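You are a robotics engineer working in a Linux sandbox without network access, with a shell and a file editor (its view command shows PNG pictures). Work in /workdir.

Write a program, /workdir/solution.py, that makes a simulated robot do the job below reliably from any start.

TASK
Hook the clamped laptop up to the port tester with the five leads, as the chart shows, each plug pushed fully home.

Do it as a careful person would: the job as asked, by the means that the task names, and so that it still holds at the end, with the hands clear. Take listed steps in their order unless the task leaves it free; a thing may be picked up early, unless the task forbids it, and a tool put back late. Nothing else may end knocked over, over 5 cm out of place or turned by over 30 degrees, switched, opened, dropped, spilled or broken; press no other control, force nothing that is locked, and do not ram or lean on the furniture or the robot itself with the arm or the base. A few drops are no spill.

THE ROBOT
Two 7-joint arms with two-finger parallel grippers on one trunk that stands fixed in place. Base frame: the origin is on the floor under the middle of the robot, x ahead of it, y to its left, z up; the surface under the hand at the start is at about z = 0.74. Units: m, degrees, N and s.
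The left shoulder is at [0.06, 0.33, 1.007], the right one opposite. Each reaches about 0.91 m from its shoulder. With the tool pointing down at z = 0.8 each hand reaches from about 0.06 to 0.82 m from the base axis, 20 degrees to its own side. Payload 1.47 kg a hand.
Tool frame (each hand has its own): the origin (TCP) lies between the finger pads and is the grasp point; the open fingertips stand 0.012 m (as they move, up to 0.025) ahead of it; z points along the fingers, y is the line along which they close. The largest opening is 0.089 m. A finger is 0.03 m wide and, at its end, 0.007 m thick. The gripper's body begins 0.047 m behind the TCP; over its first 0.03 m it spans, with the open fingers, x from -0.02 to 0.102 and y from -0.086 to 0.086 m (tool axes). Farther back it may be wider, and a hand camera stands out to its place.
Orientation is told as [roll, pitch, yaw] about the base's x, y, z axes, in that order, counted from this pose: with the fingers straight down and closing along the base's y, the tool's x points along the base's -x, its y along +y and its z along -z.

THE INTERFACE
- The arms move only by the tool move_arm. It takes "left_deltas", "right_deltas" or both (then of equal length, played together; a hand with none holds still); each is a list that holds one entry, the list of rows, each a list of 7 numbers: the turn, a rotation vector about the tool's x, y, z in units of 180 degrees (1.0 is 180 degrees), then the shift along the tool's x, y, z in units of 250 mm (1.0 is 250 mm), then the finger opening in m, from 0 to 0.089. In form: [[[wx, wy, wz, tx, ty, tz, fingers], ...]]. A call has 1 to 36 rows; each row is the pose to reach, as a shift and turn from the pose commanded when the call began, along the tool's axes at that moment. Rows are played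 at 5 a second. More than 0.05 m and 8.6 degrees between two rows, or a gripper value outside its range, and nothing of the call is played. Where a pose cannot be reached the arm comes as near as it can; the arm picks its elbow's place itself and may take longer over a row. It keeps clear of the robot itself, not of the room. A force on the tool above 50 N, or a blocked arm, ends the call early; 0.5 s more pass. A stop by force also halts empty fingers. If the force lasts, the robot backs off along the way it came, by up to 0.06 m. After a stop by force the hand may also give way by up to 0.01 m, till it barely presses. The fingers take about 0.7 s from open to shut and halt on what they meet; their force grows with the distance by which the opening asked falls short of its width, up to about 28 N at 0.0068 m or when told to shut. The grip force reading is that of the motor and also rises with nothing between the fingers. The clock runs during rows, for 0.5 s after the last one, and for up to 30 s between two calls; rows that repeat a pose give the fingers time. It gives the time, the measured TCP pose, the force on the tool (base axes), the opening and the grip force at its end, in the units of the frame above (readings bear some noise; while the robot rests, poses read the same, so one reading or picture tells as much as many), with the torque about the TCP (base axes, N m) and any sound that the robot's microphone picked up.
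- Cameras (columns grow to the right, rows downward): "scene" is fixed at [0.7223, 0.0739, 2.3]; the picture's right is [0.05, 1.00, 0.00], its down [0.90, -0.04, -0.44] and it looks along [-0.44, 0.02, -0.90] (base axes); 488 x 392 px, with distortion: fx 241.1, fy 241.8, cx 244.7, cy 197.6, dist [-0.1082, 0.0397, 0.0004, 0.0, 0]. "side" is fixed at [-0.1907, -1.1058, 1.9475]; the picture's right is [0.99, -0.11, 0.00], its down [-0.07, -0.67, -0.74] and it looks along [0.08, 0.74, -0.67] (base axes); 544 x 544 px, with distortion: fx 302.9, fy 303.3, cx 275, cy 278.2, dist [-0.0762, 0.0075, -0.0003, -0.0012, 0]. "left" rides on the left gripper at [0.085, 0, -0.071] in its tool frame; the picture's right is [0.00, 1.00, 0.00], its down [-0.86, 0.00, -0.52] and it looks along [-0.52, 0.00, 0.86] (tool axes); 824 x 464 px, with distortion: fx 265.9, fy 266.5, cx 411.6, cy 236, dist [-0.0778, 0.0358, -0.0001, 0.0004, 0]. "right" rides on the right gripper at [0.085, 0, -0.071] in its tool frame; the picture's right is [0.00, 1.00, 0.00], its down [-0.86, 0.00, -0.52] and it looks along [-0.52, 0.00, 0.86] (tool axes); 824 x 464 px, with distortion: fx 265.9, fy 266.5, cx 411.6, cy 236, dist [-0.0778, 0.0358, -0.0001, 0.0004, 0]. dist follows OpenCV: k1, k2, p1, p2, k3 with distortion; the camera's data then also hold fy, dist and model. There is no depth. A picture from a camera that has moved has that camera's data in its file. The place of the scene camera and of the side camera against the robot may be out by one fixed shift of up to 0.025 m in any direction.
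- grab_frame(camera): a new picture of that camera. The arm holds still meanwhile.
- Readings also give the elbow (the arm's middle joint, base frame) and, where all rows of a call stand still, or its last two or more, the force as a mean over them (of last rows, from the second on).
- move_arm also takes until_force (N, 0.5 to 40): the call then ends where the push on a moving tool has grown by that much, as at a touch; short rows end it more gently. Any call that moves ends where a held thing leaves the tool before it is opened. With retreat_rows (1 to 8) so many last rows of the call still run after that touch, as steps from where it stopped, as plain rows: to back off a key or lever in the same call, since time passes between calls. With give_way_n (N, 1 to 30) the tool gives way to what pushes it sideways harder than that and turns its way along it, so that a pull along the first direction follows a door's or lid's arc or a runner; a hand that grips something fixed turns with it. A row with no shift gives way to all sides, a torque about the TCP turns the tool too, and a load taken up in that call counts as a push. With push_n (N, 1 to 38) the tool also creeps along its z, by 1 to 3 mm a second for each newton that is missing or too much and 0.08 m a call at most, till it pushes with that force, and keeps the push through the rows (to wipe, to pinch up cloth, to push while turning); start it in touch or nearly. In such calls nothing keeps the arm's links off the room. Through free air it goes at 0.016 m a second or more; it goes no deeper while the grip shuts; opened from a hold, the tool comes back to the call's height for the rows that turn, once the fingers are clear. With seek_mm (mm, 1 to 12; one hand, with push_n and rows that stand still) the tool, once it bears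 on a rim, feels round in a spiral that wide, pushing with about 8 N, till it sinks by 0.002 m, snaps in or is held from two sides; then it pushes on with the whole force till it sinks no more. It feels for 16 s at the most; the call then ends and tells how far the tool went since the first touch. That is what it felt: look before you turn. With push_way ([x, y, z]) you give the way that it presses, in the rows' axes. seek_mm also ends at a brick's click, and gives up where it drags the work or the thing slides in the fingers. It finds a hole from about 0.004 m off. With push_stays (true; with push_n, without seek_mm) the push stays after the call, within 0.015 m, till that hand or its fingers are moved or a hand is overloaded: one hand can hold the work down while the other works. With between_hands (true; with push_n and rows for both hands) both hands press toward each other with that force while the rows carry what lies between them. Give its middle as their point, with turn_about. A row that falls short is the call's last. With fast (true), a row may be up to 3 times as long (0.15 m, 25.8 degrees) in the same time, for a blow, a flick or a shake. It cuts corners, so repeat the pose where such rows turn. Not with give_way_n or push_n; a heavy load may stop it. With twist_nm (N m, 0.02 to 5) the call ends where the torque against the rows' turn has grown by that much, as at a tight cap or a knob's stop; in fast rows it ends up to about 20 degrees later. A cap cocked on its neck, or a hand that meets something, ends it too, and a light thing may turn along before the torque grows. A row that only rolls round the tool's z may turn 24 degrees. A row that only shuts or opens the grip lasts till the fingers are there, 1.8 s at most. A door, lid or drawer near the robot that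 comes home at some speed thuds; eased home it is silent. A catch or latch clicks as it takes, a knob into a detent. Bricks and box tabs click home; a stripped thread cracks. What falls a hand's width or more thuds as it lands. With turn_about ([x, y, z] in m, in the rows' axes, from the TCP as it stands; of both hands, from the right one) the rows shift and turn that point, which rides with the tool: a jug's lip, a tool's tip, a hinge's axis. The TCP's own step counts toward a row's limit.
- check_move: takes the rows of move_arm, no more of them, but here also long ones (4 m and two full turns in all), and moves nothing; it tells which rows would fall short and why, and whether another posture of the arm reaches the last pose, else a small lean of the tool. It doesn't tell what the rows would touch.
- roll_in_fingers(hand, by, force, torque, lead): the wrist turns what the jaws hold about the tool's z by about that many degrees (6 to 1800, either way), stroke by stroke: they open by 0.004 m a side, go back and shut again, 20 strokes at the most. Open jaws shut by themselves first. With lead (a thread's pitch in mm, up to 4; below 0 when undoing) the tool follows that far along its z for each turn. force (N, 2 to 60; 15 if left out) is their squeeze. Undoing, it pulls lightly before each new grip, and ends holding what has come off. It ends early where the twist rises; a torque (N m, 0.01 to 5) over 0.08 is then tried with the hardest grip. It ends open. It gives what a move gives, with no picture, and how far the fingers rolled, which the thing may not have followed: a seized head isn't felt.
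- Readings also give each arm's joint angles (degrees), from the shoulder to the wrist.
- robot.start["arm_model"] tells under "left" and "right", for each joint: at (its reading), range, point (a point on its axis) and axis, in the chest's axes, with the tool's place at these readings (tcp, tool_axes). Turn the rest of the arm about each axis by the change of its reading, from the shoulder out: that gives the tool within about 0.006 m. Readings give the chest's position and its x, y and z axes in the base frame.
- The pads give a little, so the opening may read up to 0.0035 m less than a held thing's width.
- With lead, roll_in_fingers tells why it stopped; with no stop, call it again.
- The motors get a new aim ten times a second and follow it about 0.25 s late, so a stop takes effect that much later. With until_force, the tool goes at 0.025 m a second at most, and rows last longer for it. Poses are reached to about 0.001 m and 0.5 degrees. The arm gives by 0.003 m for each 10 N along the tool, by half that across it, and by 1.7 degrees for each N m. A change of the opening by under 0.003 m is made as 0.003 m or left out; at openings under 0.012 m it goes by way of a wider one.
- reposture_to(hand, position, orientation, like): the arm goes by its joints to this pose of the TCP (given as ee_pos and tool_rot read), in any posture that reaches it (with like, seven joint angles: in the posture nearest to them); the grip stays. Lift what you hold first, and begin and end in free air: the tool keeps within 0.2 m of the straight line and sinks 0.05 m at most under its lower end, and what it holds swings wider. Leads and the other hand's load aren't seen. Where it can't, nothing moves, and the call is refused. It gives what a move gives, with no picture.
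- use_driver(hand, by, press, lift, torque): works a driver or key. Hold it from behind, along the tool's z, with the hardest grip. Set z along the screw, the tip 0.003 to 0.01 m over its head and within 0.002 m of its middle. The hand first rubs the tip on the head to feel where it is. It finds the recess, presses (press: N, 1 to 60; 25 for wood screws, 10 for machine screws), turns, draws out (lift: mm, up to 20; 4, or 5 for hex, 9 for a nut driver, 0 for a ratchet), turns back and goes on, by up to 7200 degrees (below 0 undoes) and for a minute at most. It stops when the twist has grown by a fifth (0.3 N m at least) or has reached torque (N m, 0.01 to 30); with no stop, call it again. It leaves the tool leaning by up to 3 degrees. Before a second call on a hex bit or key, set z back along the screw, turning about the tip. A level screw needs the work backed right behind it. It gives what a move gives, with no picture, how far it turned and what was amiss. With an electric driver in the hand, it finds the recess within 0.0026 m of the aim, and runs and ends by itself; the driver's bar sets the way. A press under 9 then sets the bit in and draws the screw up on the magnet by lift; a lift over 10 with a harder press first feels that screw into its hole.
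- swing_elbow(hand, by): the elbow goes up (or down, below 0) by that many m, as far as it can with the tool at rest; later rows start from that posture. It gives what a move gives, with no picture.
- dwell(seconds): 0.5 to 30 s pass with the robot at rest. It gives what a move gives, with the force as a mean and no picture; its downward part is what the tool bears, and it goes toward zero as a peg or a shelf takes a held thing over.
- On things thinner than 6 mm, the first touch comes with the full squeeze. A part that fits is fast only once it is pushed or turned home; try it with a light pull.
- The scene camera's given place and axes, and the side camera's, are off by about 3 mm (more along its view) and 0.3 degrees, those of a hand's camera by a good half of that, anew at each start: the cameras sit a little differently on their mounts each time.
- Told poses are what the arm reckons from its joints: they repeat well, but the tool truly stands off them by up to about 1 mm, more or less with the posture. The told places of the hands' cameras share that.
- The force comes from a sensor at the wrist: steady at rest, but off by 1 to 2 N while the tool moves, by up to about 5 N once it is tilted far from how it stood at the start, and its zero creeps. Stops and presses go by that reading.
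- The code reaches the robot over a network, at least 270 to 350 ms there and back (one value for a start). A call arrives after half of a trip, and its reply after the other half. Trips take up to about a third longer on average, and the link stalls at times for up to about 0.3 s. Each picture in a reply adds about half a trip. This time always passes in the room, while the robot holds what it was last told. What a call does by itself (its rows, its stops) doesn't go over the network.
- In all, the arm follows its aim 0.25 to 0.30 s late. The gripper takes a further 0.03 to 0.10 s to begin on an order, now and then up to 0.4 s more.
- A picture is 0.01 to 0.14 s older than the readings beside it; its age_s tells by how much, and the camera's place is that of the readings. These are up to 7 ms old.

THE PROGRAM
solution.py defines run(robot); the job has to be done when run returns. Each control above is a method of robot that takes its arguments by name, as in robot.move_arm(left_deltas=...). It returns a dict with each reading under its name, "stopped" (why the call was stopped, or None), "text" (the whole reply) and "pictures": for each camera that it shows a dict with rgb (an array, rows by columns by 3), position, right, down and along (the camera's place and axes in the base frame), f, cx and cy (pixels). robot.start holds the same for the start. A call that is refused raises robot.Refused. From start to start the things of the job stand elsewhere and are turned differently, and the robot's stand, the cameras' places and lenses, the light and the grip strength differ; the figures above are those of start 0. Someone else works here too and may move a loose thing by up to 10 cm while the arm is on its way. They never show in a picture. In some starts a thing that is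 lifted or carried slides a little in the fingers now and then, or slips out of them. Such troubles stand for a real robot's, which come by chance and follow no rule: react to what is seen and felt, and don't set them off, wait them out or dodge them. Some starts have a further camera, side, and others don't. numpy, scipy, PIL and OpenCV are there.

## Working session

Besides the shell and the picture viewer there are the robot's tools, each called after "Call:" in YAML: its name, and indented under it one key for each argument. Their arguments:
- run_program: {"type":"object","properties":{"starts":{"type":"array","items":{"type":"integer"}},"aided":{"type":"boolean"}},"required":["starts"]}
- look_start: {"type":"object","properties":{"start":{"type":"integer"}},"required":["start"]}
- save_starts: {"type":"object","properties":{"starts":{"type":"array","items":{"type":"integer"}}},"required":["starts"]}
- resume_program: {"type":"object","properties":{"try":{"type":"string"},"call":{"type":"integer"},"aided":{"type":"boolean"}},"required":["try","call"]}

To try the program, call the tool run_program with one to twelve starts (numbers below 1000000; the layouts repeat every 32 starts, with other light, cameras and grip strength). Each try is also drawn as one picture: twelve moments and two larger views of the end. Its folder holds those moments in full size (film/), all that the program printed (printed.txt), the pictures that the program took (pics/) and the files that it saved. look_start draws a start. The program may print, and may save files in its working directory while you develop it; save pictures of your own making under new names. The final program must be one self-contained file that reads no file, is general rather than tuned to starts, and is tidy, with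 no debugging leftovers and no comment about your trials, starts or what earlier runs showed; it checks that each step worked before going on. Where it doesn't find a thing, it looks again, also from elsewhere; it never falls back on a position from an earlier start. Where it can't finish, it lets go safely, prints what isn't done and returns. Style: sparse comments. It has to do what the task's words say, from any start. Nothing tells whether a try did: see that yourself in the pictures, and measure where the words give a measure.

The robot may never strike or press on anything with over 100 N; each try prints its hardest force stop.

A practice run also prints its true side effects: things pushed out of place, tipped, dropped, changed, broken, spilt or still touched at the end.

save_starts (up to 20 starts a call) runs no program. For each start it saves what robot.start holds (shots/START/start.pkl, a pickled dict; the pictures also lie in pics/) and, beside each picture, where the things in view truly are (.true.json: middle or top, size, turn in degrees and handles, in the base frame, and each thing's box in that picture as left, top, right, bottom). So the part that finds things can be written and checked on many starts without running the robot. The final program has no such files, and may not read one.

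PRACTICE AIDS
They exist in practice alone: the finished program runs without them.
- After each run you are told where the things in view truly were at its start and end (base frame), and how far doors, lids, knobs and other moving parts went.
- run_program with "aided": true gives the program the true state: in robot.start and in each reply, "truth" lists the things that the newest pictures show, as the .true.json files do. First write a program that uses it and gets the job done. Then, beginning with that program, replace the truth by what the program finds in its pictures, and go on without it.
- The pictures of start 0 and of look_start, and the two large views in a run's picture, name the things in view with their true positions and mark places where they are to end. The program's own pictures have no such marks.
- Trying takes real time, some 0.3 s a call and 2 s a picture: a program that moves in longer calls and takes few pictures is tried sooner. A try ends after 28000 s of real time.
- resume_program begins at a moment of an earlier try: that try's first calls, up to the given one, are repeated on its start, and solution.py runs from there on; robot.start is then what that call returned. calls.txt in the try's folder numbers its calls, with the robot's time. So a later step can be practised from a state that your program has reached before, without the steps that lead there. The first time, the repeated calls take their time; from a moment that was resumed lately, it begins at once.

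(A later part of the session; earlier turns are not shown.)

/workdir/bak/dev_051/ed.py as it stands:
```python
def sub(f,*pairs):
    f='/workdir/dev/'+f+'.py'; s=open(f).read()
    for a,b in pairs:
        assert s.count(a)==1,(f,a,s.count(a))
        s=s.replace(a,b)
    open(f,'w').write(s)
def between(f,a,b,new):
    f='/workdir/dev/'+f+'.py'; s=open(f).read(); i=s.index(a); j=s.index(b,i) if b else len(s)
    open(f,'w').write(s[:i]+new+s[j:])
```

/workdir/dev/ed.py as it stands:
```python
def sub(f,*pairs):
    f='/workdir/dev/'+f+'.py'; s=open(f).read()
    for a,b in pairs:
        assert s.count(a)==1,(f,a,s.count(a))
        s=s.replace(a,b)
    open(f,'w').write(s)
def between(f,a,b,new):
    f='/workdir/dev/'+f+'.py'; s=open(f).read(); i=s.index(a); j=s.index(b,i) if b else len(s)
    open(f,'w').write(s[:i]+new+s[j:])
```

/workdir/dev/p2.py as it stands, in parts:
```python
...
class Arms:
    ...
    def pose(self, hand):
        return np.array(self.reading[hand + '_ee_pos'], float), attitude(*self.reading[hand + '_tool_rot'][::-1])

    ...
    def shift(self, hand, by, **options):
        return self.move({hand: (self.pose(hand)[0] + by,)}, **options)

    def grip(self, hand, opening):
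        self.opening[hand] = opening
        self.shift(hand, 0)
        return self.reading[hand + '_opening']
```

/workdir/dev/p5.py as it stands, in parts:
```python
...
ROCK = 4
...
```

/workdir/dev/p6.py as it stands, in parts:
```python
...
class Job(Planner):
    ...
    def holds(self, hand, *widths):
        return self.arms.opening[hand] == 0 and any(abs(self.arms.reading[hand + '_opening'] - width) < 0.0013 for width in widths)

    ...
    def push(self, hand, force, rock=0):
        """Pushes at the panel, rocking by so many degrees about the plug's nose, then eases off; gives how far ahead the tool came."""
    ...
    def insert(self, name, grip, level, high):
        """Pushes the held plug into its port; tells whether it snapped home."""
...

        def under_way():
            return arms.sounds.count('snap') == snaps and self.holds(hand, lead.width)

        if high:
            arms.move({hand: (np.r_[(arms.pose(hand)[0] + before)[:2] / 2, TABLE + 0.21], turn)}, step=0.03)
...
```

```bash
cd /workdir; cat dev/p5.py
```

```text
DEVICE = {'left': 'laptop', 'right': 'tester'}
OTHER = {'left': 'right', 'right': 'left'}
WORK_DEPTH = 0.348
SAFE_DEPTH = 0.24
LEAD_SPAN = 0.41
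TOW_SPAN = 0.22
LEAN = -15
GRIP_GAP = 0.004
PINCH_OPENING = 0.018
ARM_STIFFNESS = 2500
ROCK = 4
STAND_OFF = 0.011
PECKS = [(across / 1000, up / 1000) for up in (0, 3, -3, 6) for across in (0, 2, -2)] + [(0.004, 0), (-0.004, 0)]
MOST_SKEW = 9
MOST_STEPS = 70
SHOULDER = np.array([0.06, 0.33])
ELBOW_OUT = [-40, 35, 80, 85, -28, 96, -140]

# A grip is the hand, the turn of its tool against the plug, its lean, how far behind the plug's middle it takes hold,
# and how far ahead of that the fingers come down to slide in round the plug.
Grip = namedtuple('Grip', 'hand flip pitch back run_in', defaults=(0, LEAN, 0.006, 0))
Step = namedtuple('Step', 'cost kind place details')


def in_reach(hand, place, yaw, pitch):
    """Whether an arm gets its tool down on the bench at this place and yaw."""
    arm = (place + 0.25 * np.sin(np.radians(pitch)) * way(yaw)) * [1, SIDE[hand]] - SHOULDER
    return (0.24 < length(arm)) & (length(arm) < 0.70) & (bearing(arm) - 28 < SIDE[hand] * yaw) & (SIDE[hand] * yaw < 172)


def bend(first, second):
    """How far a cord turns left between its plugs once both point ahead; the laptop's plug comes first, or it would loop."""
    run = np.r_[[first.place], first.cord[:50], second.cord[:50][::-1], [second.place]]
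    return wrap(np.diff(bearing(np.diff(run, axis=0)))).sum() + wrap(first.yaw) - wrap(second.yaw)


def towed(plug, along, start, ends):
    """Where a plug comes to lie when its cord, pinched so far from it, is pulled to each of the ends."""
    span, facing = max(length(plug.place - start), min(along, TOW_SPAN)), bearing(plug.place - ends)
    moves = length(plug.place - ends) > span + 0.01
    return np.where(moves[:, None], ends + span * way(facing), plug.place), np.where(moves, facing, plug.yaw), moves


class Bench:
    """What the robot sees of the devices and the leads."""

    def __init__(self, robot):
        self.robot, self.arms = robot, Arms(robot)
        self.shift = {hand: np.zeros(3) for hand in HANDS}
        self.panel, self.plugs, self.hung, self.skew, self.filled, self.map = {}, {}, {}, {}, set(), None

    @property
    def face(self):
        return np.mean([pose[0] for pose in self.panel.values()])

    @property
    def middle(self):
        return np.mean([pose[1] for pose in self.panel.values()])

    def port(self, name, hand):
        pose, labels = self.panel[hand], [port[0] for port in PANELS[DEVICE[hand]]['ports']]
        slot = (len(labels) - 1) / 2 - labels.index(LEADS[name].ports[hand == 'right'])
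        return pose[:2] + slot * PORT_PITCH * way(pose[3] + 90)

    def empty(self, name):
        return [hand for hand in HANDS if (name, hand) not in self.filled]

    def bound(self, name):
        """A lead's loose plugs, each with the hand whose device it goes into."""
        hands, plugs = self.empty(name), self.plugs[name]
        if len(hands) > len(plugs) > 0 and (plugs[0].cord[-1] - plugs[0].place) @ way(plugs[0].yaw + 90) > 0:
            hands.reverse()
        return list(zip(hands, plugs))

    def view(self, hand):
        return View(self.arms.picture(hand), self.shift[hand])

    def above(self, hand, depth, side, height, pitch):
        """The pose that holds a hand's camera over its half of the bench."""
        turn = attitude(0, pitch)
        return np.array([self.face - depth, self.middle + side * SIDE[hand], TABLE + height]) - turn @ CAMERA, turn

    def find_panels(self):
        """Finds both rows of ports from afar, then measures them from close by; tells whether that worked."""
        pictures = self.robot.start['pictures']
        for x, y in ((0.45, 0.12), (0.38, 0.2), (0.52, 0.2), (0.45, 0.12)):
            rough = {hand: search_panel(View(pictures[hand]), DEVICE[hand]) for hand in HANDS}
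            gap = rough['left'][1] - rough['right'][1]
            if min(score for score, _ in rough.values()) > 0.4 and abs(gap[0]) < 0.05 and 0.2 < gap[1] < 0.45:
                self.panel = {hand: pose for hand, (_, pose) in rough.items()}
                if self.measure_panels():
                    return True
            self.arms.move({hand: (np.array([x, y * SIDE[hand], TABLE + 0.25]), attitude(0, LEAN)) for hand in HANDS}, settle=2)
            pictures = {hand: self.arms.picture(hand) for hand in HANDS}
        return False

    def measure_panels(self):
        self.arms.move({hand: self.above(hand, 0.33, 0.17, 0.2, 10) for hand in HANDS})
        for hand in HANDS:
            contrast, shift = mounting_shift(self.arms.picture(hand))
            self.shift[hand] = shift * (contrast > 0.2)
        self.arms.move({hand: (np.array([pose[0] - 0.022, pose[1], TABLE + 0.11]), attitude(0, LEAN))
                        for hand, pose in self.panel.items()}, settle=2)
        for hand in HANDS:
            view = self.view(hand)
            fits = [fit_panel(view, DEVICE[hand], self.panel[hand] + [depth, slip * PORT_PITCH, 0, 0])
                    for depth in (0, -0.009, 0.009) for slip in (0, -1, 1)]
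            share, self.panel[hand] = max(fits, key=lambda fit: fit[0])
            if share < 0.65:
                return False
        return True

    def hidden(self, grid):
        """Where the devices stand, and what lies beyond the bench's front edge."""
        mask = grid[..., 0] < self.face - WORK_DEPTH
        for hand, pose in self.panel.items():
            mask |= (grid[..., 0] > pose[0] - 0.003) & (np.abs(grid[..., 1] - pose[1]) < PANELS[DEVICE[hand]]['half'] / 1000 + 0.03)
        return mask

    def stub(self, name, hand, skew=0, out=0.042):
        """Where the cord of a plug that sits in its port, askew by so much, shows on the map."""
        eye = self.map.eyes[HANDS.index(hand)]
        place = self.port(name, hand) - out * way(self.panel[hand][3] + skew)
        return eye[:2] + (place - eye[:2]) * (eye[2] - TABLE - 0.003) / (eye[2] - TABLE - PORT_HEIGHT)

    def skew_of(self, name, hand):
        """How far a plug is turned in its port, and whether the map shows it there at all."""
        skews = np.arange(-40, 41)
        boots = np.stack([self.stub(name, hand, skews, out) for out in np.linspace(0.034, 0.052, 10)], 1)
        middle, *flanks = (self.map.at(self.map.share[name], boots + side * way(skews + 90)[:, None]).mean(1) for side in (0, 0.007, -0.007))
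        best = ndimage.gaussian_filter1d(middle - sum(flanks) / 4 - 0.003 * np.abs(skews), 3).argmax()
        return skews[best], middle[best] > 0.3

    def step_back(self, side=0.17):
        """Both hands high over the bench, with the elbows swung out, where the wrists can turn farthest."""
        self.arms.opening = dict.fromkeys(HANDS, WIDE)
        poses = {hand: self.above(hand, 0.222, side, 0.405, 8) for hand in HANDS}
        self.arms.move(poses, settle=1)
        for hand, (place, _) in poses.items():
            if np.abs(np.subtract(self.arms.reading[hand + '_joint angles'], ELBOW_OUT))[:3].max() > 35:
                self.arms.reposture(hand, place, [0, 8, 0], ELBOW_OUT)

    def survey(self, side=0.17):
        self.step_back(side)
        centre = np.array([self.face, self.middle])
        self.map = Map([self.view(hand) for hand in HANDS], centre + [-0.35, -0.52], centre + [0.02, 0.44], 0.001, self.hidden)
        self.skew, self.hung = {}, {}
        for port in sorted(self.filled):
            skew, shows = self.skew_of(*port)
            cord = self.map.trace(port[0], self.stub(*port, skew), skew)
            if shows and cord[0, 0] - cord[:, 0].min() > 0.02 or self.map.meets_bulk(cord[:6]):
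                self.skew[port], self.hung[port] = skew, cord
        self.filled = set(self.hung)
        for name in LEADS:
            found = [plug for plug in (self.map.plugs(name) if self.empty(name) else []) if self.is_loose(name, plug)]
            self.plugs[name] = self.map.part(name, sorted(found, key=lambda plug: not plug.shows)[:len(self.empty(name))])
        for name in LEADS:
            lacking = len(self.empty(name)) - len(self.plugs[name])
            if lacking:
                self.plugs[name] += self.covered_plugs(name)[:lacking]
            if len(self.plugs[name]) == 2 and bend(*self.plugs[name]) < 0:
                self.plugs[name].reverse()

    def is_loose(self, name, plug):
        """Whether this is neither a plug in its port nor a shadow along that plug's cord."""
        return all(length(plug.place - cord[0]) > 0.03 and distance.cdist(plug.cord[:8], cord[:40]).min(1).max() > 0.003
                   for port, cord in self.hung.items() if port[0] == name)

    def covered_plugs(self, name):
        """Where plugs that don't show must lie, going by their cord."""
        def end_of(run, hidden):
            yaw = bearing(run[-1] - run[-7])
            cord = np.r_[run, run[-1] + np.outer(np.arange(1, hidden + 1), CORD_STEP * way(yaw))][::-1]
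            return Plug(cord[0] + (BODY / 2 + BOOT) * way(yaw), yaw, cord[:CORD_STEPS // 2], False)

        def on_bench(run):
            return self.face - run[-1, 0] < WORK_DEPTH - 0.015

        starts = [(cord[0], self.skew[port]) for port, cord in self.hung.items() if port[0] == name]
        starts += [(plug.cord[0], plug.yaw) for plug in self.plugs[name]]
        runs = [run for start in starts for run in [self.map.trace(name, *start, CORD_STEPS)] if len(run) > CORD_STEPS // 2]
        traced = [end_of(run, CORD_STEPS - len(run)) for run in runs]
        if runs and on_bench(runs[0]):
            return traced
        known = (cv2.dilate(self.map.clutter.astype(np.uint8), disc(0.03 / self.map.res)) > 0) | (self.face - self.map.grid[..., 0] < 0.06)
        for cord in [*self.hung.values(), *(np.r_[[plug.place], plug.cord] for plugs in self.plugs.values() for plug in plugs)]:
            known |= self.map.tube(cord, 0.012)
        cord = self.map.stray_cord(name, known)
        if cord is None or len(cord) < 24:
            return traced
        own = [plug.cord for plug in self.plugs[name]] + [run for port, run in self.hung.items() if port[0] == name]
        return [end_of(run[:-4], 0) for run in (cord, cord[::-1])
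                if on_bench(run) and all(distance.cdist(run[-8:], each).min() > 0.005 for each in own)] + traced

    def room(self, name, plugs, cords=()):
        """Each cell's distance from all but these plugs and cords: from anything, from solid things, and from what mustn't be shoved."""
        own = np.zeros_like(self.map.seen)
        for cord in [*cords, *(plug.cord for plug in plugs)]:
            own |= self.map.tube(cord, 0.009)
        for plug in plugs:
            own |= self.map.tube(plug.place + np.outer([-0.02, 0.022], way(plug.yaw)), LEADS[name].width / 2 + 0.009)
        bulky = cv2.dilate(self.map.bulk.astype(np.uint8), disc(0.024 / self.map.res)) > 0
        fixed = bulky | self.map.clutter | ~self.map.seen | (self.face - self.map.grid[..., 0] < 0.006)
        solid, cords = fixed.copy(), np.zeros_like(fixed)
        for other, lead in LEADS.items():
            # Shadows and metal come close to black and white.
            lying = self.map.share[other] > 0.4 if np.ptp(lead.tint) else (self.map.share[other] > 0.85) & ~own
            solid |= (cv2.morphologyEx((self.map.share[other] > 0.85).astype(np.uint8), cv2.MORPH_OPEN, disc(0.01 / self.map.res)) > 0) & ~own
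            for each in self.plugs[other]:
                if not any(each is plug for plug in plugs):
                    lying |= self.map.tube(each.cord, 0.002)
                    solid |= self.map.tube(each.place + np.outer([-0.017, 0.014], way(each.yaw)), lead.width / 2)
            for port, cord in self.hung.items():
                if port[0] == other:
                    raised = self.map.tube(cord[:17] - [0.005, 0], 0.016) | self.map.tube(self.port(*port) - [[0, 0], [0.045, 0]], 0.035)
                    lying |= self.map.tube(cord, 0.002)
                    fixed |= raised | (self.map.tube(cord, 0.002) & (other != name))
                    solid |= raised
            cords |= lying & ~(own & (other == name))
        return [cv2.distanceTransform(1 - taken.astype(np.uint8), cv2.DIST_L2, 3) * self.map.res for taken in (solid | cords, solid, fixed)]


class Planner(Bench):
    """Chooses the next step: plug in, lay a plug elsewhere, or draw it into the open by its cord."""

    def __init__(self, robot):
        super().__init__(robot)
        self.history = []

    def tried(self, name, kind, place):
        return sum(lead == name and step.kind == kind and np.linalg.norm(step.place - place) < 0.02 for lead, step in self.history)

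    def can_work(self, hand, place, yaw, pitch=LEAN):
        """Whether a hand gets down here, with its body short of the devices and of the bottles beside the tester."""
        x, y = np.moveaxis(patch(place, yaw, np.array([0.02, -0.102]) + 0.0013 * pitch, [-0.075, 0, 0.075]), -1, 0)
        return in_reach(hand, place, wrap(yaw), pitch) & np.all(self.face - x > np.where(y < self.middle - 0.34, 0.045, 0), -1)

    def grips(self, place, yaw, pitch=LEAN):
        """The grips that reach a place, the handiest first."""
        grips = [Grip(hand, flip, pitch) for flip in (0, 180) for hand in HANDS if self.can_work(hand, place, yaw + flip, pitch)]
        return sorted(grips, key=lambda grip: (grip.flip, -SIDE[grip.hand] * place[1]))

    def grasp_room(self, name, place, yaw, room, ahead=0.012):
        reach = LEADS[name].width / 2 + GRIP_GAP + 0.007
        return self.map.at(room, patch(place, yaw, np.linspace(-0.021, ahead, 11), np.linspace(-reach, reach, 11))).min(-1)

    def takes(self, name, plug, rooms):
        """The grips that get round a plug, with what each costs, the best first."""
        aheads = np.array([0, 0.015, 0.03, 0.045])
        free, flat, safe = (self.grasp_room(name, plug.place + np.outer(aheads, way(plug.yaw)), plug.yaw, room) > 0.0015 for room in rooms)
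        kinds = [(3.5 * (ahead > 0), LEAN, ahead) for ahead in aheads[free & np.minimum.accumulate(safe)][:1]] + [(1.5, 0, 0)] * int(flat[0])
        return [(cost, grip._replace(run_in=ahead)) for cost, pitch, ahead in sorted(kinds) for grip in self.grips(plug.place, plug.yaw, pitch)
                if plug.shows and self.can_work(grip.hand, plug.place + ahead * way(plug.yaw), plug.yaw + grip.flip, pitch)]

    def slack(self, name, place, span):
        """Whether so much cord reaches from a lead's plugged-in end to this place."""
        return np.all([length(place - self.port(*port) + [0.038, 0]) < span for port in self.filled if port[0] == name], 0)

    def pinned(self, name, plug):
        """Whether a plug's cord crosses one that is plugged in."""
        return any(distance.cdist(plug.cord[:40], cord).min() < 0.004 for port, cord in self.hung.items() if port[0] != name)

    def hindrance(self, name, hand, partner):
        """What it costs to plug in while the other plug lies here: the cord would loop across it, or tow it along."""
        gap = self.port(name, hand) - partner
        return 5 * (SIDE[hand] * gap[..., 1] < 0.07) + 3 * (length(gap) > LEAD_SPAN)

    def awkward(self, name, place, yaw, room, bound_for, beside=None):
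        """How hard it is to take up a plug that lies here or a little short of here, with its partner beside it."""
        places = np.array([place, place + 0.02 * way(yaw)])
        lands = self.grasp_room(name, places, yaw, room).min(0)
        if beside:
            gaps = patch(*beside, np.arange(0.014, -0.1, -0.014), [0]) - place[..., None, :]
            lands = np.clip(length(gaps).min(-1) - 0.024, 0, lands)
        takers = [self.can_work(hand, places, yaw + flip).all(0) for hand in (bound_for, OTHER[bound_for]) for flip in (0, 180)]
        buried = 3 + 10 * np.maximum(0, 0.21 - self.face + place[..., 0])
        return buried * np.maximum(0, 1 - lands / 0.01) + np.maximum(0, 1 - lands / 0.04) + 3 * ~np.any(takers, 0) + ~takers[0]

    def drags(self, name, plug, bound_for):
        """The best pull from each place where a lead's cord can be pinched, so that this plug comes to lie in the open."""
        partner = next((other for other in self.plugs[name] if other is not plug), None)
        hung = [cord for port, cord in self.hung.items() if port[0] == name]
        rest = ([partner.cord] if partner else hung + [np.zeros((0, 2))])[0]
        cord = np.r_[plug.cord, rest[::-1]]
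        marks = np.r_[:len(plug.cord), CORD_STEPS - len(rest):CORD_STEPS]
        bodies = np.concatenate([patch(each.place, each.yaw, np.linspace(-0.018, 0.02, 6), [-0.007, 0.007]) for each in self.plugs[name]])
        (room, _, safe), reach = self.room(name, self.plugs[name], hung), PINCH_OPENING / 2 + 0.007
        brink = [self.face - 0.32, -np.inf]
        swings, pulls = (grid.ravel() for grid in np.meshgrid(np.arange(-60, 61, 12), np.arange(0.03, 0.4, 0.015)))
        for i in range(5, len(cord) - (5 if partner else 28), 3):
            start, yaw = cord[i], bearing(cord[i - 2] - cord[min(i + 2, len(cord) - 1)])
            grips = sorted(self.grips(start, yaw, 0), key=lambda grip: abs(wrap(yaw + grip.flip)) > 90)
            if not (grips and 0.012 < length(cord[i - 2] - cord[i + 2]) < 0.02 and self.face - start[0] < WORK_DEPTH - 0.01):
                continue
            apart, along = np.abs(marks - marks[i]) * CORD_STEP, BODY / 2 + BOOT + marks[i] * CORD_STEP
            fingers = patch(start, yaw, np.linspace(-0.015, 0.015, 9), np.linspace(-reach, reach, 9))
            free = np.clip(distance.cdist(fingers, np.r_[bodies, cord[apart > 0.06]]).min(1) - 0.003, 0, self.map.at(room, fingers))
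            bare = self.map.at(self.map.share[name], cord[i - 2:i + 3]).mean() > 0.3
            pinch = 5 * max(0, 1 - free.min() / 0.004) + 10 * np.mean(free == 0) + 6 * (not bare) + 3 * self.tried(name, 'drag', start)
            if self.map.at(safe, np.maximum(fingers, brink)).min() < 0.002:
                if not bare:
                    continue
                pinch += 20
            ends = start + pulls[:, None] * way(bearing(start - plug.place) + swings)
            *lie, moves = towed(plug, along, start, ends)
            turns = wrap(lie[1] - bearing(plug.place - start))
            deepest = SAFE_DEPTH + 0.04 * (self.face - ends[:, 0] < 0.3)
            fits = moves & (0.24 < ends[:, 0]) & (ends[:, 0] < self.face - 0.06) & (self.face - lie[0][:, 0] < deepest)
            fits &= self.slack(name, ends, LEAD_SPAN - marks[i] * CORD_STEP) & (self.map.at(safe, np.maximum(ends, brink)) > 0.02)
            track = np.linspace(start, ends, 30, axis=1)
            gaps = np.minimum(self.map.at(room, track), length(track[:, :, None] - np.r_[bodies, cord[apart > 0.2]]).min(-1) - 0.002)
            sweeps = np.any((gaps < 0.008) & (self.face - track[..., 0] < WORK_DEPTH - 0.012), 1)
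            costs, beside = pinch + 4 * sweeps + 0.01 * np.abs(swings) + 2 * pulls + 4 * max(0, along - TOW_SPAN), None
            if partner:
                *beside, follows = towed(partner, BODY + 2 * BOOT + CORD_STEPS * CORD_STEP - along, start, ends)
                fits &= ~follows | (self.face - beside[0][:, 0] < deepest)
                before = self.awkward(name, partner.place, partner.yaw, room, OTHER[bound_for])
                costs += np.maximum(0, self.awkward(name, *beside, room, OTHER[bound_for]) - before) / 2
                costs += 30 * np.maximum(0, self.face - ends[:, 0] - 0.27) * (self.face - beside[0][:, 0] > 0.22)
            costs += self.awkward(name, *lie, room, bound_for, beside)
            for grip in grips:
                options = np.where(fits & self.can_work(grip.hand, ends, yaw + grip.flip + turns, 0), costs, np.inf)
                k = options.argmin()
                if options[k] < np.inf:
                    yield Step(options[k] + 0.5 * (abs(wrap(yaw + grip.flip)) > 90), 'drag', start,
                               (grip.hand, (start, yaw + grip.flip), (ends[k], yaw + grip.flip + turns[k]), 0.06 if sweeps[k] else 0.008))

    def best_spot(self, name, plug, grip, bound_for, room):
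        """The cost, place and yaw of an open spot in the middle for a held plug to be taken up from again."""
        grids = np.meshgrid(SIDE[bound_for] * np.array([60, 35, 15, -15]), np.arange(0.12, 0.285, 0.01), np.arange(-0.2, 0.2, 0.01))
        yaws, depths, sides = (grid.ravel() for grid in grids)
        places = np.c_[self.face - depths, self.middle + sides]
        takes = self.can_work(bound_for, places, yaws) & self.can_work(bound_for, places, yaws + 40 * SIDE[bound_for])
        costs = (3 * np.maximum(0, 1 - self.grasp_room(name, places, yaws, room, 0.027) / 0.015) + 5 * ~takes +
                 4 * np.abs(sides) + 4 * np.abs(depths - 0.23) + 0.01 * np.abs(SIDE[bound_for] * yaws - 35))
        for other in self.plugs[name]:
            if other is not plug:
                costs += 20 * np.maximum(0, length(places - other.place) - 0.34)
                costs += self.hindrance(name, OTHER[bound_for], places - [0, 0.015 * SIDE[bound_for]])
        costs[~(self.can_work(grip.hand, places, yaws + grip.flip, grip.pitch) & self.slack(name, places, LEAD_SPAN - 0.05))] = np.inf
        k = costs.argmin()
        return (costs[k], places[k], yaws[k]) if costs[k] < 9 else (9, plug.place, plug.yaw)

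    def spare_spot(self, name, plug, grip, bound_for):
        return self.best_spot(name, plug, grip, bound_for, self.room(name, [plug])[0])[1:]

    def hoist(self, name, hand, crossing):
        """Poses that draw a lead up and out of a crossing by one plug, then lay its tail down in the open, untwisted."""
        side, crossing = SIDE[hand], np.maximum(crossing, [self.face - 0.21, -1])
        depths, asides = (grid.ravel() for grid in np.meshgrid(np.arange(0.22, 0.285, 0.01), np.arange(0.14, 0.26, 0.01)))
        tails = self.port(name, hand) - np.c_[depths, side * asides]
        room = self.map.at(self.room(name, self.plugs[name])[0], tails + 0.025 * way(55 * side))
        tail = tails[np.argmin(3 * np.maximum(0, 1 - room / 0.045) + 10 * np.abs(tails[:, 1] - self.middle) + 8 * np.abs(depths - 0.27))]
        route = ((crossing, 0.2, -40, -35), (crossing, 0.58, -40, -65), (tail, 0.58, 15, -70), (tail, 0.535, 15, -70),
                 (tail + 0.06 * way(55 * side), 0.475, 15, -65), (tail + 0.27 * way(77 * side), 0.27, 15, -30))
        return [(np.r_[place, TABLE + height], attitude(yaw * side, pitch)) for place, height, yaw, pitch in route]

    def covers(self, name, other):
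        """Where a loose lead, or its own other half, lies across one that isn't begun."""
        plugs = self.plugs[name] * (len(self.empty(name)) == 2)
        if other != name:
            return [place for plug in plugs for each in self.plugs[other] for place in self.map.beneath(name, plug.cord, other, each.cord)]
        return [place for plug in plugs[1:] for place in plug.cord[:45] if length(plugs[0].cord[:45] - place).min() < 0.008][:1]

    def draws(self, name):
        """The ways to plug in a lead after drawing it out of a tangle."""
        crossings = [place for other in LEADS for place in self.covers(name, other)]
        if not crossings or any(self.pinned(name, plug) for plug in self.plugs[name]):
            return
        crossing, linked = np.mean(crossings, 0), any(self.covers(name, other) and self.covers(other, name) for other in LEADS)
        for plug in self.plugs[name]:
            for cost, grip in self.takes(name, plug, self.room(name, [plug])):
                if grip.pitch and not grip.flip:
                    cost += 2 * length(self.port(name, grip.hand) - crossing) + 2 * self.tried(name, 'plug_in', plug.place)
                    yield Step(cost + (-0.5 if linked else 4), 'plug_in', plug.place, (plug, grip, self.hoist(name, grip.hand, crossing)))

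    def steps(self, name):
        """All else that could be done next about a lead."""
        pairs = self.bound(name)
        rooms = {hand: self.room(name, [plug]) for hand, plug in pairs}
        takes = {hand: self.takes(name, plug, rooms[hand]) for hand, plug in pairs}
        ready = {hand: any(cost == 0 for cost, _ in takes[hand]) for hand in takes}
        stray = max(pairs, key=lambda pair: SIDE[pair[0]] * (self.middle - pair[1].place[1]), default=[None])[0]
        for hand, plug in pairs:
            under, waits = self.pinned(name, plug), len(self.empty(name)) == 2 and not ready.get(OTHER[hand])
            tries = {kind: self.tried(name, kind, plug.place) for kind in ('plug_in', 'relay')}
            for cost, grip in takes[hand]:
                if grip.hand == hand and grip.pitch and not grip.flip:
                    cost += sum(self.hindrance(name, hand, other.place) for _, other in pairs if other is not plug)
                    cost += length(self.port(name, hand) - plug.place) + 4 * waits + 0.5 * under
                    yield Step(cost + 2 * tries['plug_in'], 'plug_in', plug.place, (plug, grip))
            if takes[hand]:
                effort, grip = takes[hand][tries['relay'] % len(takes[hand])]
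                cost, place, yaw = self.best_spot(name, plug, grip, hand, rooms[hand][0])
                idle = length(place - plug.place) < 0.025 and abs(wrap(yaw - plug.yaw)) < 25
                cost += effort + 1.5 + 1.5 * waits + 3 * under + 3 * (ready[hand] and hand != stray) + 6 * idle
                yield Step(cost + 3 * tries['relay'], 'relay', plug.place, (plug, grip, (place, yaw)))
            drag = min(self.drags(name, plug, hand), key=lambda step: step.cost, default=None)
            if drag:
                needless = ready[hand] and not (under and hand == stray)
                yield drag._replace(cost=drag.cost + 1 + needless * (3 if any(tries.values()) else 9))

    def rank(self, name):
        """Leads that are begun come first, then those in the middle, and last one that may tow the cloth over the others."""
        aside = abs(np.mean([plug.place[1] for plug in self.plugs[name]]) - self.middle)
        caught = any(self.map.meets_bulk(plug.cord[8:]) for plug in self.plugs[name] if len(plug.cord) > 8)
        return 20 * aside + (-8 if len(self.empty(name)) == 1 else 40 * caught) - 5 * any(lead == name for lead, _ in self.history[-1:])

    def next_step(self):
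        for (name, hand), skew in self.skew.items():
            if abs(skew) > MOST_SKEW and self.tried(name, 'press_again', self.port(name, hand)) < 3:
                return name, Step(0, 'press_again', self.port(name, hand), (hand,))
        best = (np.inf, None, None)
        for rank, name in sorted((self.rank(name), name) for name in LEADS if self.plugs[name]):
            if rank > best[0]:
                break
            covered = any(self.covers(name, other) for other in LEADS if other != name)
            options = [(step.cost + 2 * max(0, step.cost - 4.5) + 8 * covered, step) for step in self.steps(name)]
            options += [(step.cost, step) for step in self.draws(name)]
            best = min([best] + [(rank + cost, name, step) for cost, step in options], key=lambda option: option[0])
        return best[1:]
```

```bash
cd /workdir; cat dev/pl.sh; echo; sh dev/pl.sh 053_start16 | head -60; echo ------; sh dev/pl.sh 051_start16 | head -120; diff bak/dev_051/p6.py dev/p6.py
```

```text
# pl.sh RUN : the pushes of a run
grep -h "push\|plug_in\|LIFT\|insert f\|bias\|opening" /workdir/runs/$1/log.txt | sed 's/ t=[0-9]* / /; s/c[0-9.]* (.*) //; s/ via.*//; s/  */ /g; s/None//g; s/push//; s/plug_in//' | cut -c1-90 | awk '/ from /{sub(/\[[-0-9., ]*\] *$/,""); } {print}' | tr '\n' ' ' | sed 's/ \([0-9]*\) call/\n\1 call/g; s/  */ /g' | cut -c1-${2:-520} ; echo

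0 call 3 LIFT network c3.5 right 0.03 (0.21 -0.20 -10) 15 from [8.5 0.2 0.5] by [ 8.7 0.7 -0.4] !! opening 0.0 !! opening 0.0 !! opening 0.0 !! opening 0.0 !! opening 0.0 !! opening 0.0 !! opening 0.0 !! opening 0.0 !! opening 0.0 !! insert failed 

------
0 call 11 video left 15 from [-0.1 0.4 -0.1] by [ 4.4 -0.3 0. ] 21 from [ 4.3 0.1 -0.1] by [ 4.5 -0.4 -0.3] snap 
1 call 29 video right 15 from [-0.2 -0.1 0.2] by [4.3 1.1 0.1] 21 from [4.1 1. 0.3] by [ 4.5 0. -0.2] snap 
2 call 48 LIFT sound c0.1 right 0.0 (0.12 -0.13 22) 15 from [0.3 0.6 0.3] by [11.7 -0.1 -0.3] snap 
3 call 70 sound left 15 from [ 2.2 -0.1 -0.2] by [10.1 0.3 -0.2] snap 
6 call 110 power left 15 from [ 0.9 0.2 -0.2] by [ 7.8 -0.1 0. ] snap 
7 call 126 power right 15 from [ 0.9 0.4 -0.2] by [ 8. -0.1 0. ] snap 
10 call 165 LIFT network c3.5 right 0.03 (0.21 -0.20 -10) 15 from [ 9.3 -0.4 -0.2] by [8.1 1.4 0.2] 21 from [17.4 1. 0. ] by [-0.1 -0.1 -0.3] 25 from [17.3 0.9 -0.3] by [ 0.2 0. -0.3] 29 from [17.5 0.9 -0.6] by [-0.1 0.1 -0.3] 35 from [17.4 1. -0.9] by [ 0.1 0.1 -0.2] 29 from [13.6 0.4 -2.8] by [ 3.9 0.6 -0.3] !! insert failed
14 call 241 LIFT data c4.6 left 0.0 (0.18 0.29 -19) 15 from [ 1.3 -0.3 -0.5] by [3.5 0.6 0.2] 21 from [ 4.8 0.3 -0.3] by [4. 0. 0.1] snap 
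15 call 265 data right 15 from [-2. -0.2 -0.2] by [5.1 1.3 0.4] 21 from [3.1 1.1 0.2] by [ 4.2 -0.3 -0.3] snap 
16 call 284 LIFT network c3.9 right 0.015 (0.25 0.14 -61) 15 from [ 5.9 0.4 -0.5] by [ 5.7 0.1 -0.2] 21 from [11.6 0.5 -0.7] by [3.9 0.2 0.2] snap 
17 call 309 network left 15 from [ 3.5 0.3 -0.5] by [ 6. 0. -0.1] 21 from [ 9.5 0.3 -0.6] by [ 4.1 -0.2 -0.1] snap 

41,42c41,46
<         *lie, contrast = fit_plug(self.view(hand), name, plug.place, plug.yaw)
<         if contrast < 0.45:
---
>         view = self.view(hand)
>         for stance in stances(name):
>             *lie, contrast = fit_plug(view, stance, plug.place, plug.yaw)
>             if contrast > 0.45:
>                 break
>         else:
136c140,145
<             for force in (21, 25, 29, 35):
---
>             for force in (21, 25, 29, 29, 35):
>                 if under_way() and (arms.pose(hand)[0] - home) @ ahead > grip.back - 0.003:
>                     # The fingers have met the panel first: take the plug farther back.
>                     arms.grip(hand, lead.width + 0.004)
>                     arms.shift(hand, -0.007 * ahead, step=0.01, settle=1)
>                     arms.grip(hand, 0)
139,145d147
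<             if under_way():
<                 # The fingers may have met the panel first: take the plug farther back.
<                 arms.grip(hand, lead.width + 0.004)
<                 arms.shift(hand, -0.005 * ahead, step=0.01, settle=1)
<                 arms.grip(hand, 0)
<                 if under_way():
<                     self.push(hand, 29, ROCK)
```

```bash
cd /workdir; cat dev/p2.py; cat dev/p4.py | head -120
```

```text
HANDS = ('left', 'right')
SIDE = {'left': 1, 'right': -1}
WIDE = 0.089
FINGER = 0.0258
CAMERA = np.array([0.085, 0.0, -0.071])


def attitude(yaw=0.0, pitch=0.0, roll=0.0):
    return Rotation.from_euler('xyz', [roll, pitch, yaw], degrees=True).as_matrix() @ np.diag([-1.0, 1.0, -1.0])


class Arms:
    """Straight moves of one or both hands, told in the base frame."""

    def __init__(self, robot):
        self.robot = robot
        self.reading = robot.start
        self.opening = dict.fromkeys(HANDS, WIDE)
        self.sounds = ''

    def listen(self, reply):
        self.sounds += str(reply.get('heard') or '')
        return reply

    def picture(self, hand):
        return self.listen(self.robot.grab_frame(camera=hand))['pictures'][hand]

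    def pose(self, hand):
        return np.array(self.reading[hand + '_ee_pos'], float), attitude(*self.reading[hand + '_tool_rot'][::-1])

    def change(self, hand, place, turn=None):
        here, facing = self.pose(hand)
        spin = np.zeros(3) if turn is None else Rotation.from_matrix(facing.T @ turn).as_rotvec(degrees=True)
        return np.r_[spin / 180, (place - here) @ facing / 0.25]

    def play(self, changes, **options):
        rows = {hand + '_deltas': [[[*map(float, change), self.opening[hand]] for change in path]] for hand, path in changes.items()}
        self.reading = self.listen(self.robot.move_arm(**rows, **options))

    def move(self, goals, step=0.045, settle=0, **options):
        """Tells whether the hands got there."""
        for _ in range(4):
            changes = {hand: self.change(hand, *goal) for hand, goal in goals.items()}
            count = int(max(max(np.linalg.norm(c[:3]) * 180 / 8, np.linalg.norm(c[3:]) * 0.25 / step) for c in changes.values())) + 1
            parts = np.minimum(np.arange(1, count + settle + 1) / count, 1)[:36]
            self.play({hand: np.outer(parts, change) for hand, change in changes.items()}, **options)
            if parts[-1] == 1 or self.reading['stopped']:
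                break
        rest = [self.change(hand, *goal) for hand, goal in goals.items()]
        return all(np.linalg.norm(c[:3]) * 180 < 3 and np.linalg.norm(c[3:]) * 0.25 < 0.004 for c in rest)

    def reposture(self, hand, place, angles, like):
        try:
            self.reading = self.robot.reposture_to(hand=hand, position=[*map(float, place)], orientation=angles, like=like)
        except self.robot.Refused:
            pass

    def shift(self, hand, by, **options):
        return self.move({hand: (self.pose(hand)[0] + by,)}, **options)

    def grip(self, hand, opening):
        self.opening[hand] = opening
        self.shift(hand, 0)
        return self.reading[hand + '_opening']


# The chart: each lead's two ports, with its plug's measures (m) and its tint against the bench.
Lead = namedtuple('Lead', 'ports width height tip tint')
LEADS = {
    'power': Lead(('DC IN', '19 V'), 0.012, 0.012, 0.010, (1.55, 1.33, 0.52)),
    'network': Lead(('LAN', 'LAN'), 0.016, 0.014, 0.013, (0.53, 0.82, 1.35)),
    'video': Lead(('VIDEO', 'VIDEO'), 0.021, 0.012, 0.009, (0.55, 0.55, 0.55)),
    'data': Lead(('USB', 'USB B'), 0.017, 0.011, 0.009, (1.38, 1.38, 1.38)),
    'sound': Lead(('PHONES', 'LINE IN'), 0.011, 0.011, 0.014, (0.65, 1.13, 0.69)),
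}
BODY = 0.028
BOOT = 0.010
CORD_STEP = 0.004
CORD_STEPS = 114

# A plug's place is the middle of its body; its cord is traced from the boot on.
Plug = namedtuple('Plug', 'place yaw cord shows')


def stances(name):
    """A lead's measures with its plug lying flat and, if that looks different, on its side."""
    lead = LEADS[name]
    return [lead] + [lead._replace(width=lead.height, height=lead.width)] * (lead.width > 1.5 * lead.height)


def way(yaw):
    return np.stack([np.cos(np.radians(yaw)), np.sin(np.radians(yaw))], -1)


def bearing(vector):
    return np.degrees(np.arctan2(vector[..., 1], vector[..., 0]))


def length(vector):
    return np.linalg.norm(vector, axis=-1)


def wrap(angle):
    return (angle + 180) % 360 - 180


def patch(place, yaw, along, across):
    """A grid of points about each place, told along and across its yaw."""
    steps = np.stack(np.meshgrid(along, across, indexing='ij'), -1).reshape(-1, 2)
    return place[..., None, :] + steps @ np.stack([way(yaw), way(yaw + 90)], -2)


def disc(diameter):
    return cv2.getStructuringElement(cv2.MORPH_ELLIPSE, (int(diameter) | 1,) * 2)


class Map:
    """The bench from above: for each lead, how much of each cell has its colour."""

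    def __init__(self, views, low, high, res, hidden):
        self.low, self.res, self.eyes = np.asarray(low, float), res, [v.origin for v in views]
        self.grid = np.stack(np.meshgrid(*(np.arange(a, b, res) for a, b in zip(low, high)), indexing='ij'), -1)
        points = np.dstack([self.grid, np.full(self.grid.shape[:2], TABLE + 0.003)])
        ratio, clutter, total = 0, 0, 1e-30
        for view in views:
            uv = view.project(points)
            fingers = uv[..., 1] > view.centre[1] + 0.13 * view.focal[1]
            seen = (uv > 1).all(2) & (uv < np.subtract(view.rgb.shape[1::-1], 2)).all(2) & ~fingers
            weight = seen * np.exp(-np.sum((self.grid - view.origin[:2]) ** 2, 2) / 0.008)
            part, strange = self.against_bench(view.sample(points) + 2, seen & ~hidden(self.grid))
            ratio, clutter, total = ratio + weight[..., None] * part, clutter + weight * strange, total + weight
        self.seen = total > 2e-30
        self.bulk = (clutter / total > 0.5) & ~hidden(self.grid)
        self.clutter = self.bulk | hidden(self.grid)
        self.logs = np.log(np.where((self.seen & ~self.clutter)[..., None], ratio / total[..., None], 1))
        light = self.logs.mean(2)
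        colour = self.logs - light[..., None]
        strength = np.linalg.norm(colour, axis=2) + 1e-6
        self.share = {}
        for name, lead in LEADS.items():
            tint = np.log(lead.tint)
            hue = tint - tint.mean()
            if hue.std() > 0.01:
                along = colour @ hue / np.linalg.norm(hue)
                share = along / np.linalg.norm(hue) * np.clip((along / strength - 0.7) / 0.15, 0, 1)
            else:
                share = (np.exp(light) - 1) / (lead.tint[0] - 1) * np.clip((0.22 - strength) / 0.1, 0, 1)
            self.share[name] = np.clip(share, 0, 1).astype(np.float32)

    def against_bench(self, top, usable):
        """Each cell's colour as a multiple of the bare bench's there, and where bulky things lie."""
        smooth = cv2.GaussianBlur(top, (0, 0), 0.001 / self.res)
        light = np.log(smooth).mean(2)
        colour = np.log(smooth) - light[..., None]
        strange = (((colour - np.median(colour[usable], 0)).std(2) > 0.11) | (light < np.median(light[usable]) - 0.75)) & usable
        core = cv2.morphologyEx(strange.astype(np.uint8), cv2.MORPH_OPEN, disc(0.034 / self.res))
        thick = cv2.morphologyEx(strange.astype(np.uint8), cv2.MORPH_OPEN, disc(0.009 / self.res))
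        strange = cv2.dilate(ndimage.binary_dilation(core, iterations=int(0.03 / self.res), mask=thick > 0).astype(np.uint8),
                             disc(0.006 / self.res)) > 0
        near = ndimage.distance_transform_edt(~usable | strange, return_distances=False, return_indices=True)
        rough = cv2.medianBlur(np.clip(top[tuple(near)], 1, 255).astype(np.uint8), int(0.06 / self.res) | 1)
        marked = (np.abs(smooth / rough - 1).max(2) > 0.15).astype(np.uint8)
        bare = (usable & ~strange & (cv2.dilate(marked, disc(0.005 / self.res)) == 0)).astype(np.float32)[..., None] + 1e-3
        sigma = 0.006 / self.res
        bench = (cv2.GaussianBlur(np.where(bare > 0.5, top, rough) * bare, (0, 0), sigma) /
                 cv2.GaussianBlur(bare, (0, 0), sigma)[..., None])
        # On a glaring bench, lighter things are clipped: stretch what is left of their lead.
        ratio = top / bench
        return np.where(ratio > 1, 1 + (ratio - 1) * np.clip(0.38 / np.maximum(257 / bench - 1, 0.1), 1, None), ratio), strange

    def at(self, image, places):
        cells = (np.asarray(places) - self.low) / self.res
        return ndimage.map_coordinates(image, np.moveaxis(cells, -1, 0), order=1)

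    def meets_bulk(self, path):
        return bool(np.any(self.bulk & self.tube(path, 0.003)))

    def tube(self, path, radius):
        cells = np.round((np.asarray(path) - self.low) / self.res).astype(np.int32)[:, ::-1]
        return cv2.polylines(np.zeros(self.seen.shape, np.uint8), [cells.copy()], False, 1, int(2 * radius / self.res)) > 0

    def trace(self, name, start, yaw, steps=CORD_STEPS // 2, shun=False):
        """Follows a cord from a plug's boot, across the cords that cover it, as far as the bench's front edge."""
        turns, share = np.array([-27, -18, -9, 0, 9, 18, 27]), np.where(shun, 0, self.share[name])
```

```bash
cd /workdir; cat > /tmp/e.py <<'EOF'
import sys; sys.path.insert(0,'dev')
from ed import *
sub('p6',
("""        def under_way():
            return arms.sounds.count('snap') == snaps and self.holds(hand, lead.width)

""", ""),
("""            for force in (21, 25, 29, 29, 35):
                if under_way() and (arms.pose(hand)[0] - home) @ ahead > grip.back - 0.003:
                    # The fingers have met the panel first: take the plug farther back.
                    arms.grip(hand, lead.width + 0.004)
                    arms.shift(hand, -0.007 * ahead, step=0.01, settle=1)
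                    arms.grip(hand, 0)
                if under_way():
                    self.push(hand, force, ROCK)
""", """            for force in (21, 25, 29, 35):
                # With the plug held too near its nose, the fingers meet the panel first.
                at_panel = (arms.pose(hand)[0] - home) @ ahead > grip.back - 0.0025
                if at_panel or arms.sounds.count('snap') > snaps or not self.holds(hand, lead.width):
                    break
                self.push(hand, force, ROCK)
"""))
EOF
python /tmp/e.py; sed -n '/def insert/,/return False$/p' dev/p6.py; cat dev/bw.sh; sh dev/bw.sh 051_start16 10 3
```

```text
    def insert(self, name, grip, level, high):
        """Pushes the held plug into its port; tells whether it snapped home."""
        lead, arms, hand = LEADS[name], self.arms, grip.hand
        ahead, turn = heading(self.panel[hand][3])[0], attitude(self.panel[hand][3], LEAN)
        home = np.r_[self.port(name, hand), level + PORT_HEIGHT - lead.height / 2] - (BODY / 2 + grip.back + FINGER * turn[0, 2]) * ahead
        before, snaps = home - (lead.tip + STAND_OFF) * ahead, arms.sounds.count('snap')

        if high:
            arms.move({hand: (np.r_[(arms.pose(hand)[0] + before)[:2] / 2, TABLE + 0.21], turn)}, step=0.03)
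        if not (arms.move({hand: (before + 0.06 * UP, turn)}, step=0.03) and self.holds(hand, lead.width)):
            return False
# bw.sh run k steps
cd /workdir; sh dev/bx.sh dbg $1 $2; cat dev/x22.py >> solution.py; echo "STEPS=$3" >> solution.pycall 163
```

Call:
resume_program:
  try: "runs/051_start16"
  call: 163

```text
start 16: the program ran to its end; ended at 451 s after 41 calls; force stops 0; side effects: none; picture: runs/054_start16/film.png
truly, at the start (base frame, m): power lead middle [0.414, 0.166, 0.743]; power plug middle [0.551, 0.167, 0.746], turned -102.0 degrees; power plug middle [0.539, 0.11, 0.746], turned -102.0 degrees; network lead middle [0.4, -0.225, 0.744]; network plug middle [0.536, -0.198, 0.747], turned -88.0 degrees; network plug middle [0.536, -0.256, 0.747], turned -91.0 degrees; video lead middle [0.386, 0.0, 0.743]; video plug middle [0.512, 0.055, 0.746], turned -79.0 degrees; video plug middle [0.523, -0.002, 0.746], turned -79.0 degrees; data lead middle [0.472, 0.299, 0.743]; data plug middle [0.606, 0.331, 0.745], turned -89.0 degrees; data plug middle [0.607, 0.273, 0.745], turned -89.0 degrees; sound lead middle [0.385, -0.15, 0.744]; sound plug middle [0.507, -0.069, 0.745], turned -63.0 degrees; sound plug middle [0.514, -0.125, 0.745], turned -68.0 degrees
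truly, at the end (base frame, m): power lead middle [0.519, 0.079, 0.762]; power plug middle [0.621, 0.242, 0.782], turned -90.0 degrees; power plug middle [0.621, -0.084, 0.782], turned -90.0 degrees; network lead middle [0.285, -0.167, 0.736]; network plug middle [0.428, -0.194, 0.747], turned 80.0 degrees; network plug middle [0.398, -0.203, 0.747], turned 63.0 degrees; video lead middle [0.52, 0.014, 0.759]; video plug middle [0.62, 0.176, 0.782], turned -90.0 degrees; video plug middle [0.62, -0.15, 0.782], turned -90.0 degrees; data lead middle [0.307, 0.157, 0.742]; data plug middle [0.431, 0.291, 0.745], turned -57.0 degrees; data plug middle [0.407, 0.004, 0.745], turned -128.0 degrees; sound lead middle [0.53, -0.069, 0.762]; sound plug middle [0.623, 0.11, 0.782], turned -90.0 degrees; sound plug middle [0.623, -0.249, 0.782], turned -90.0 degrees; swab tube middle [0.625, -0.387, 0.784], turned -90.0 degrees
6 filled  dd dd rd
```

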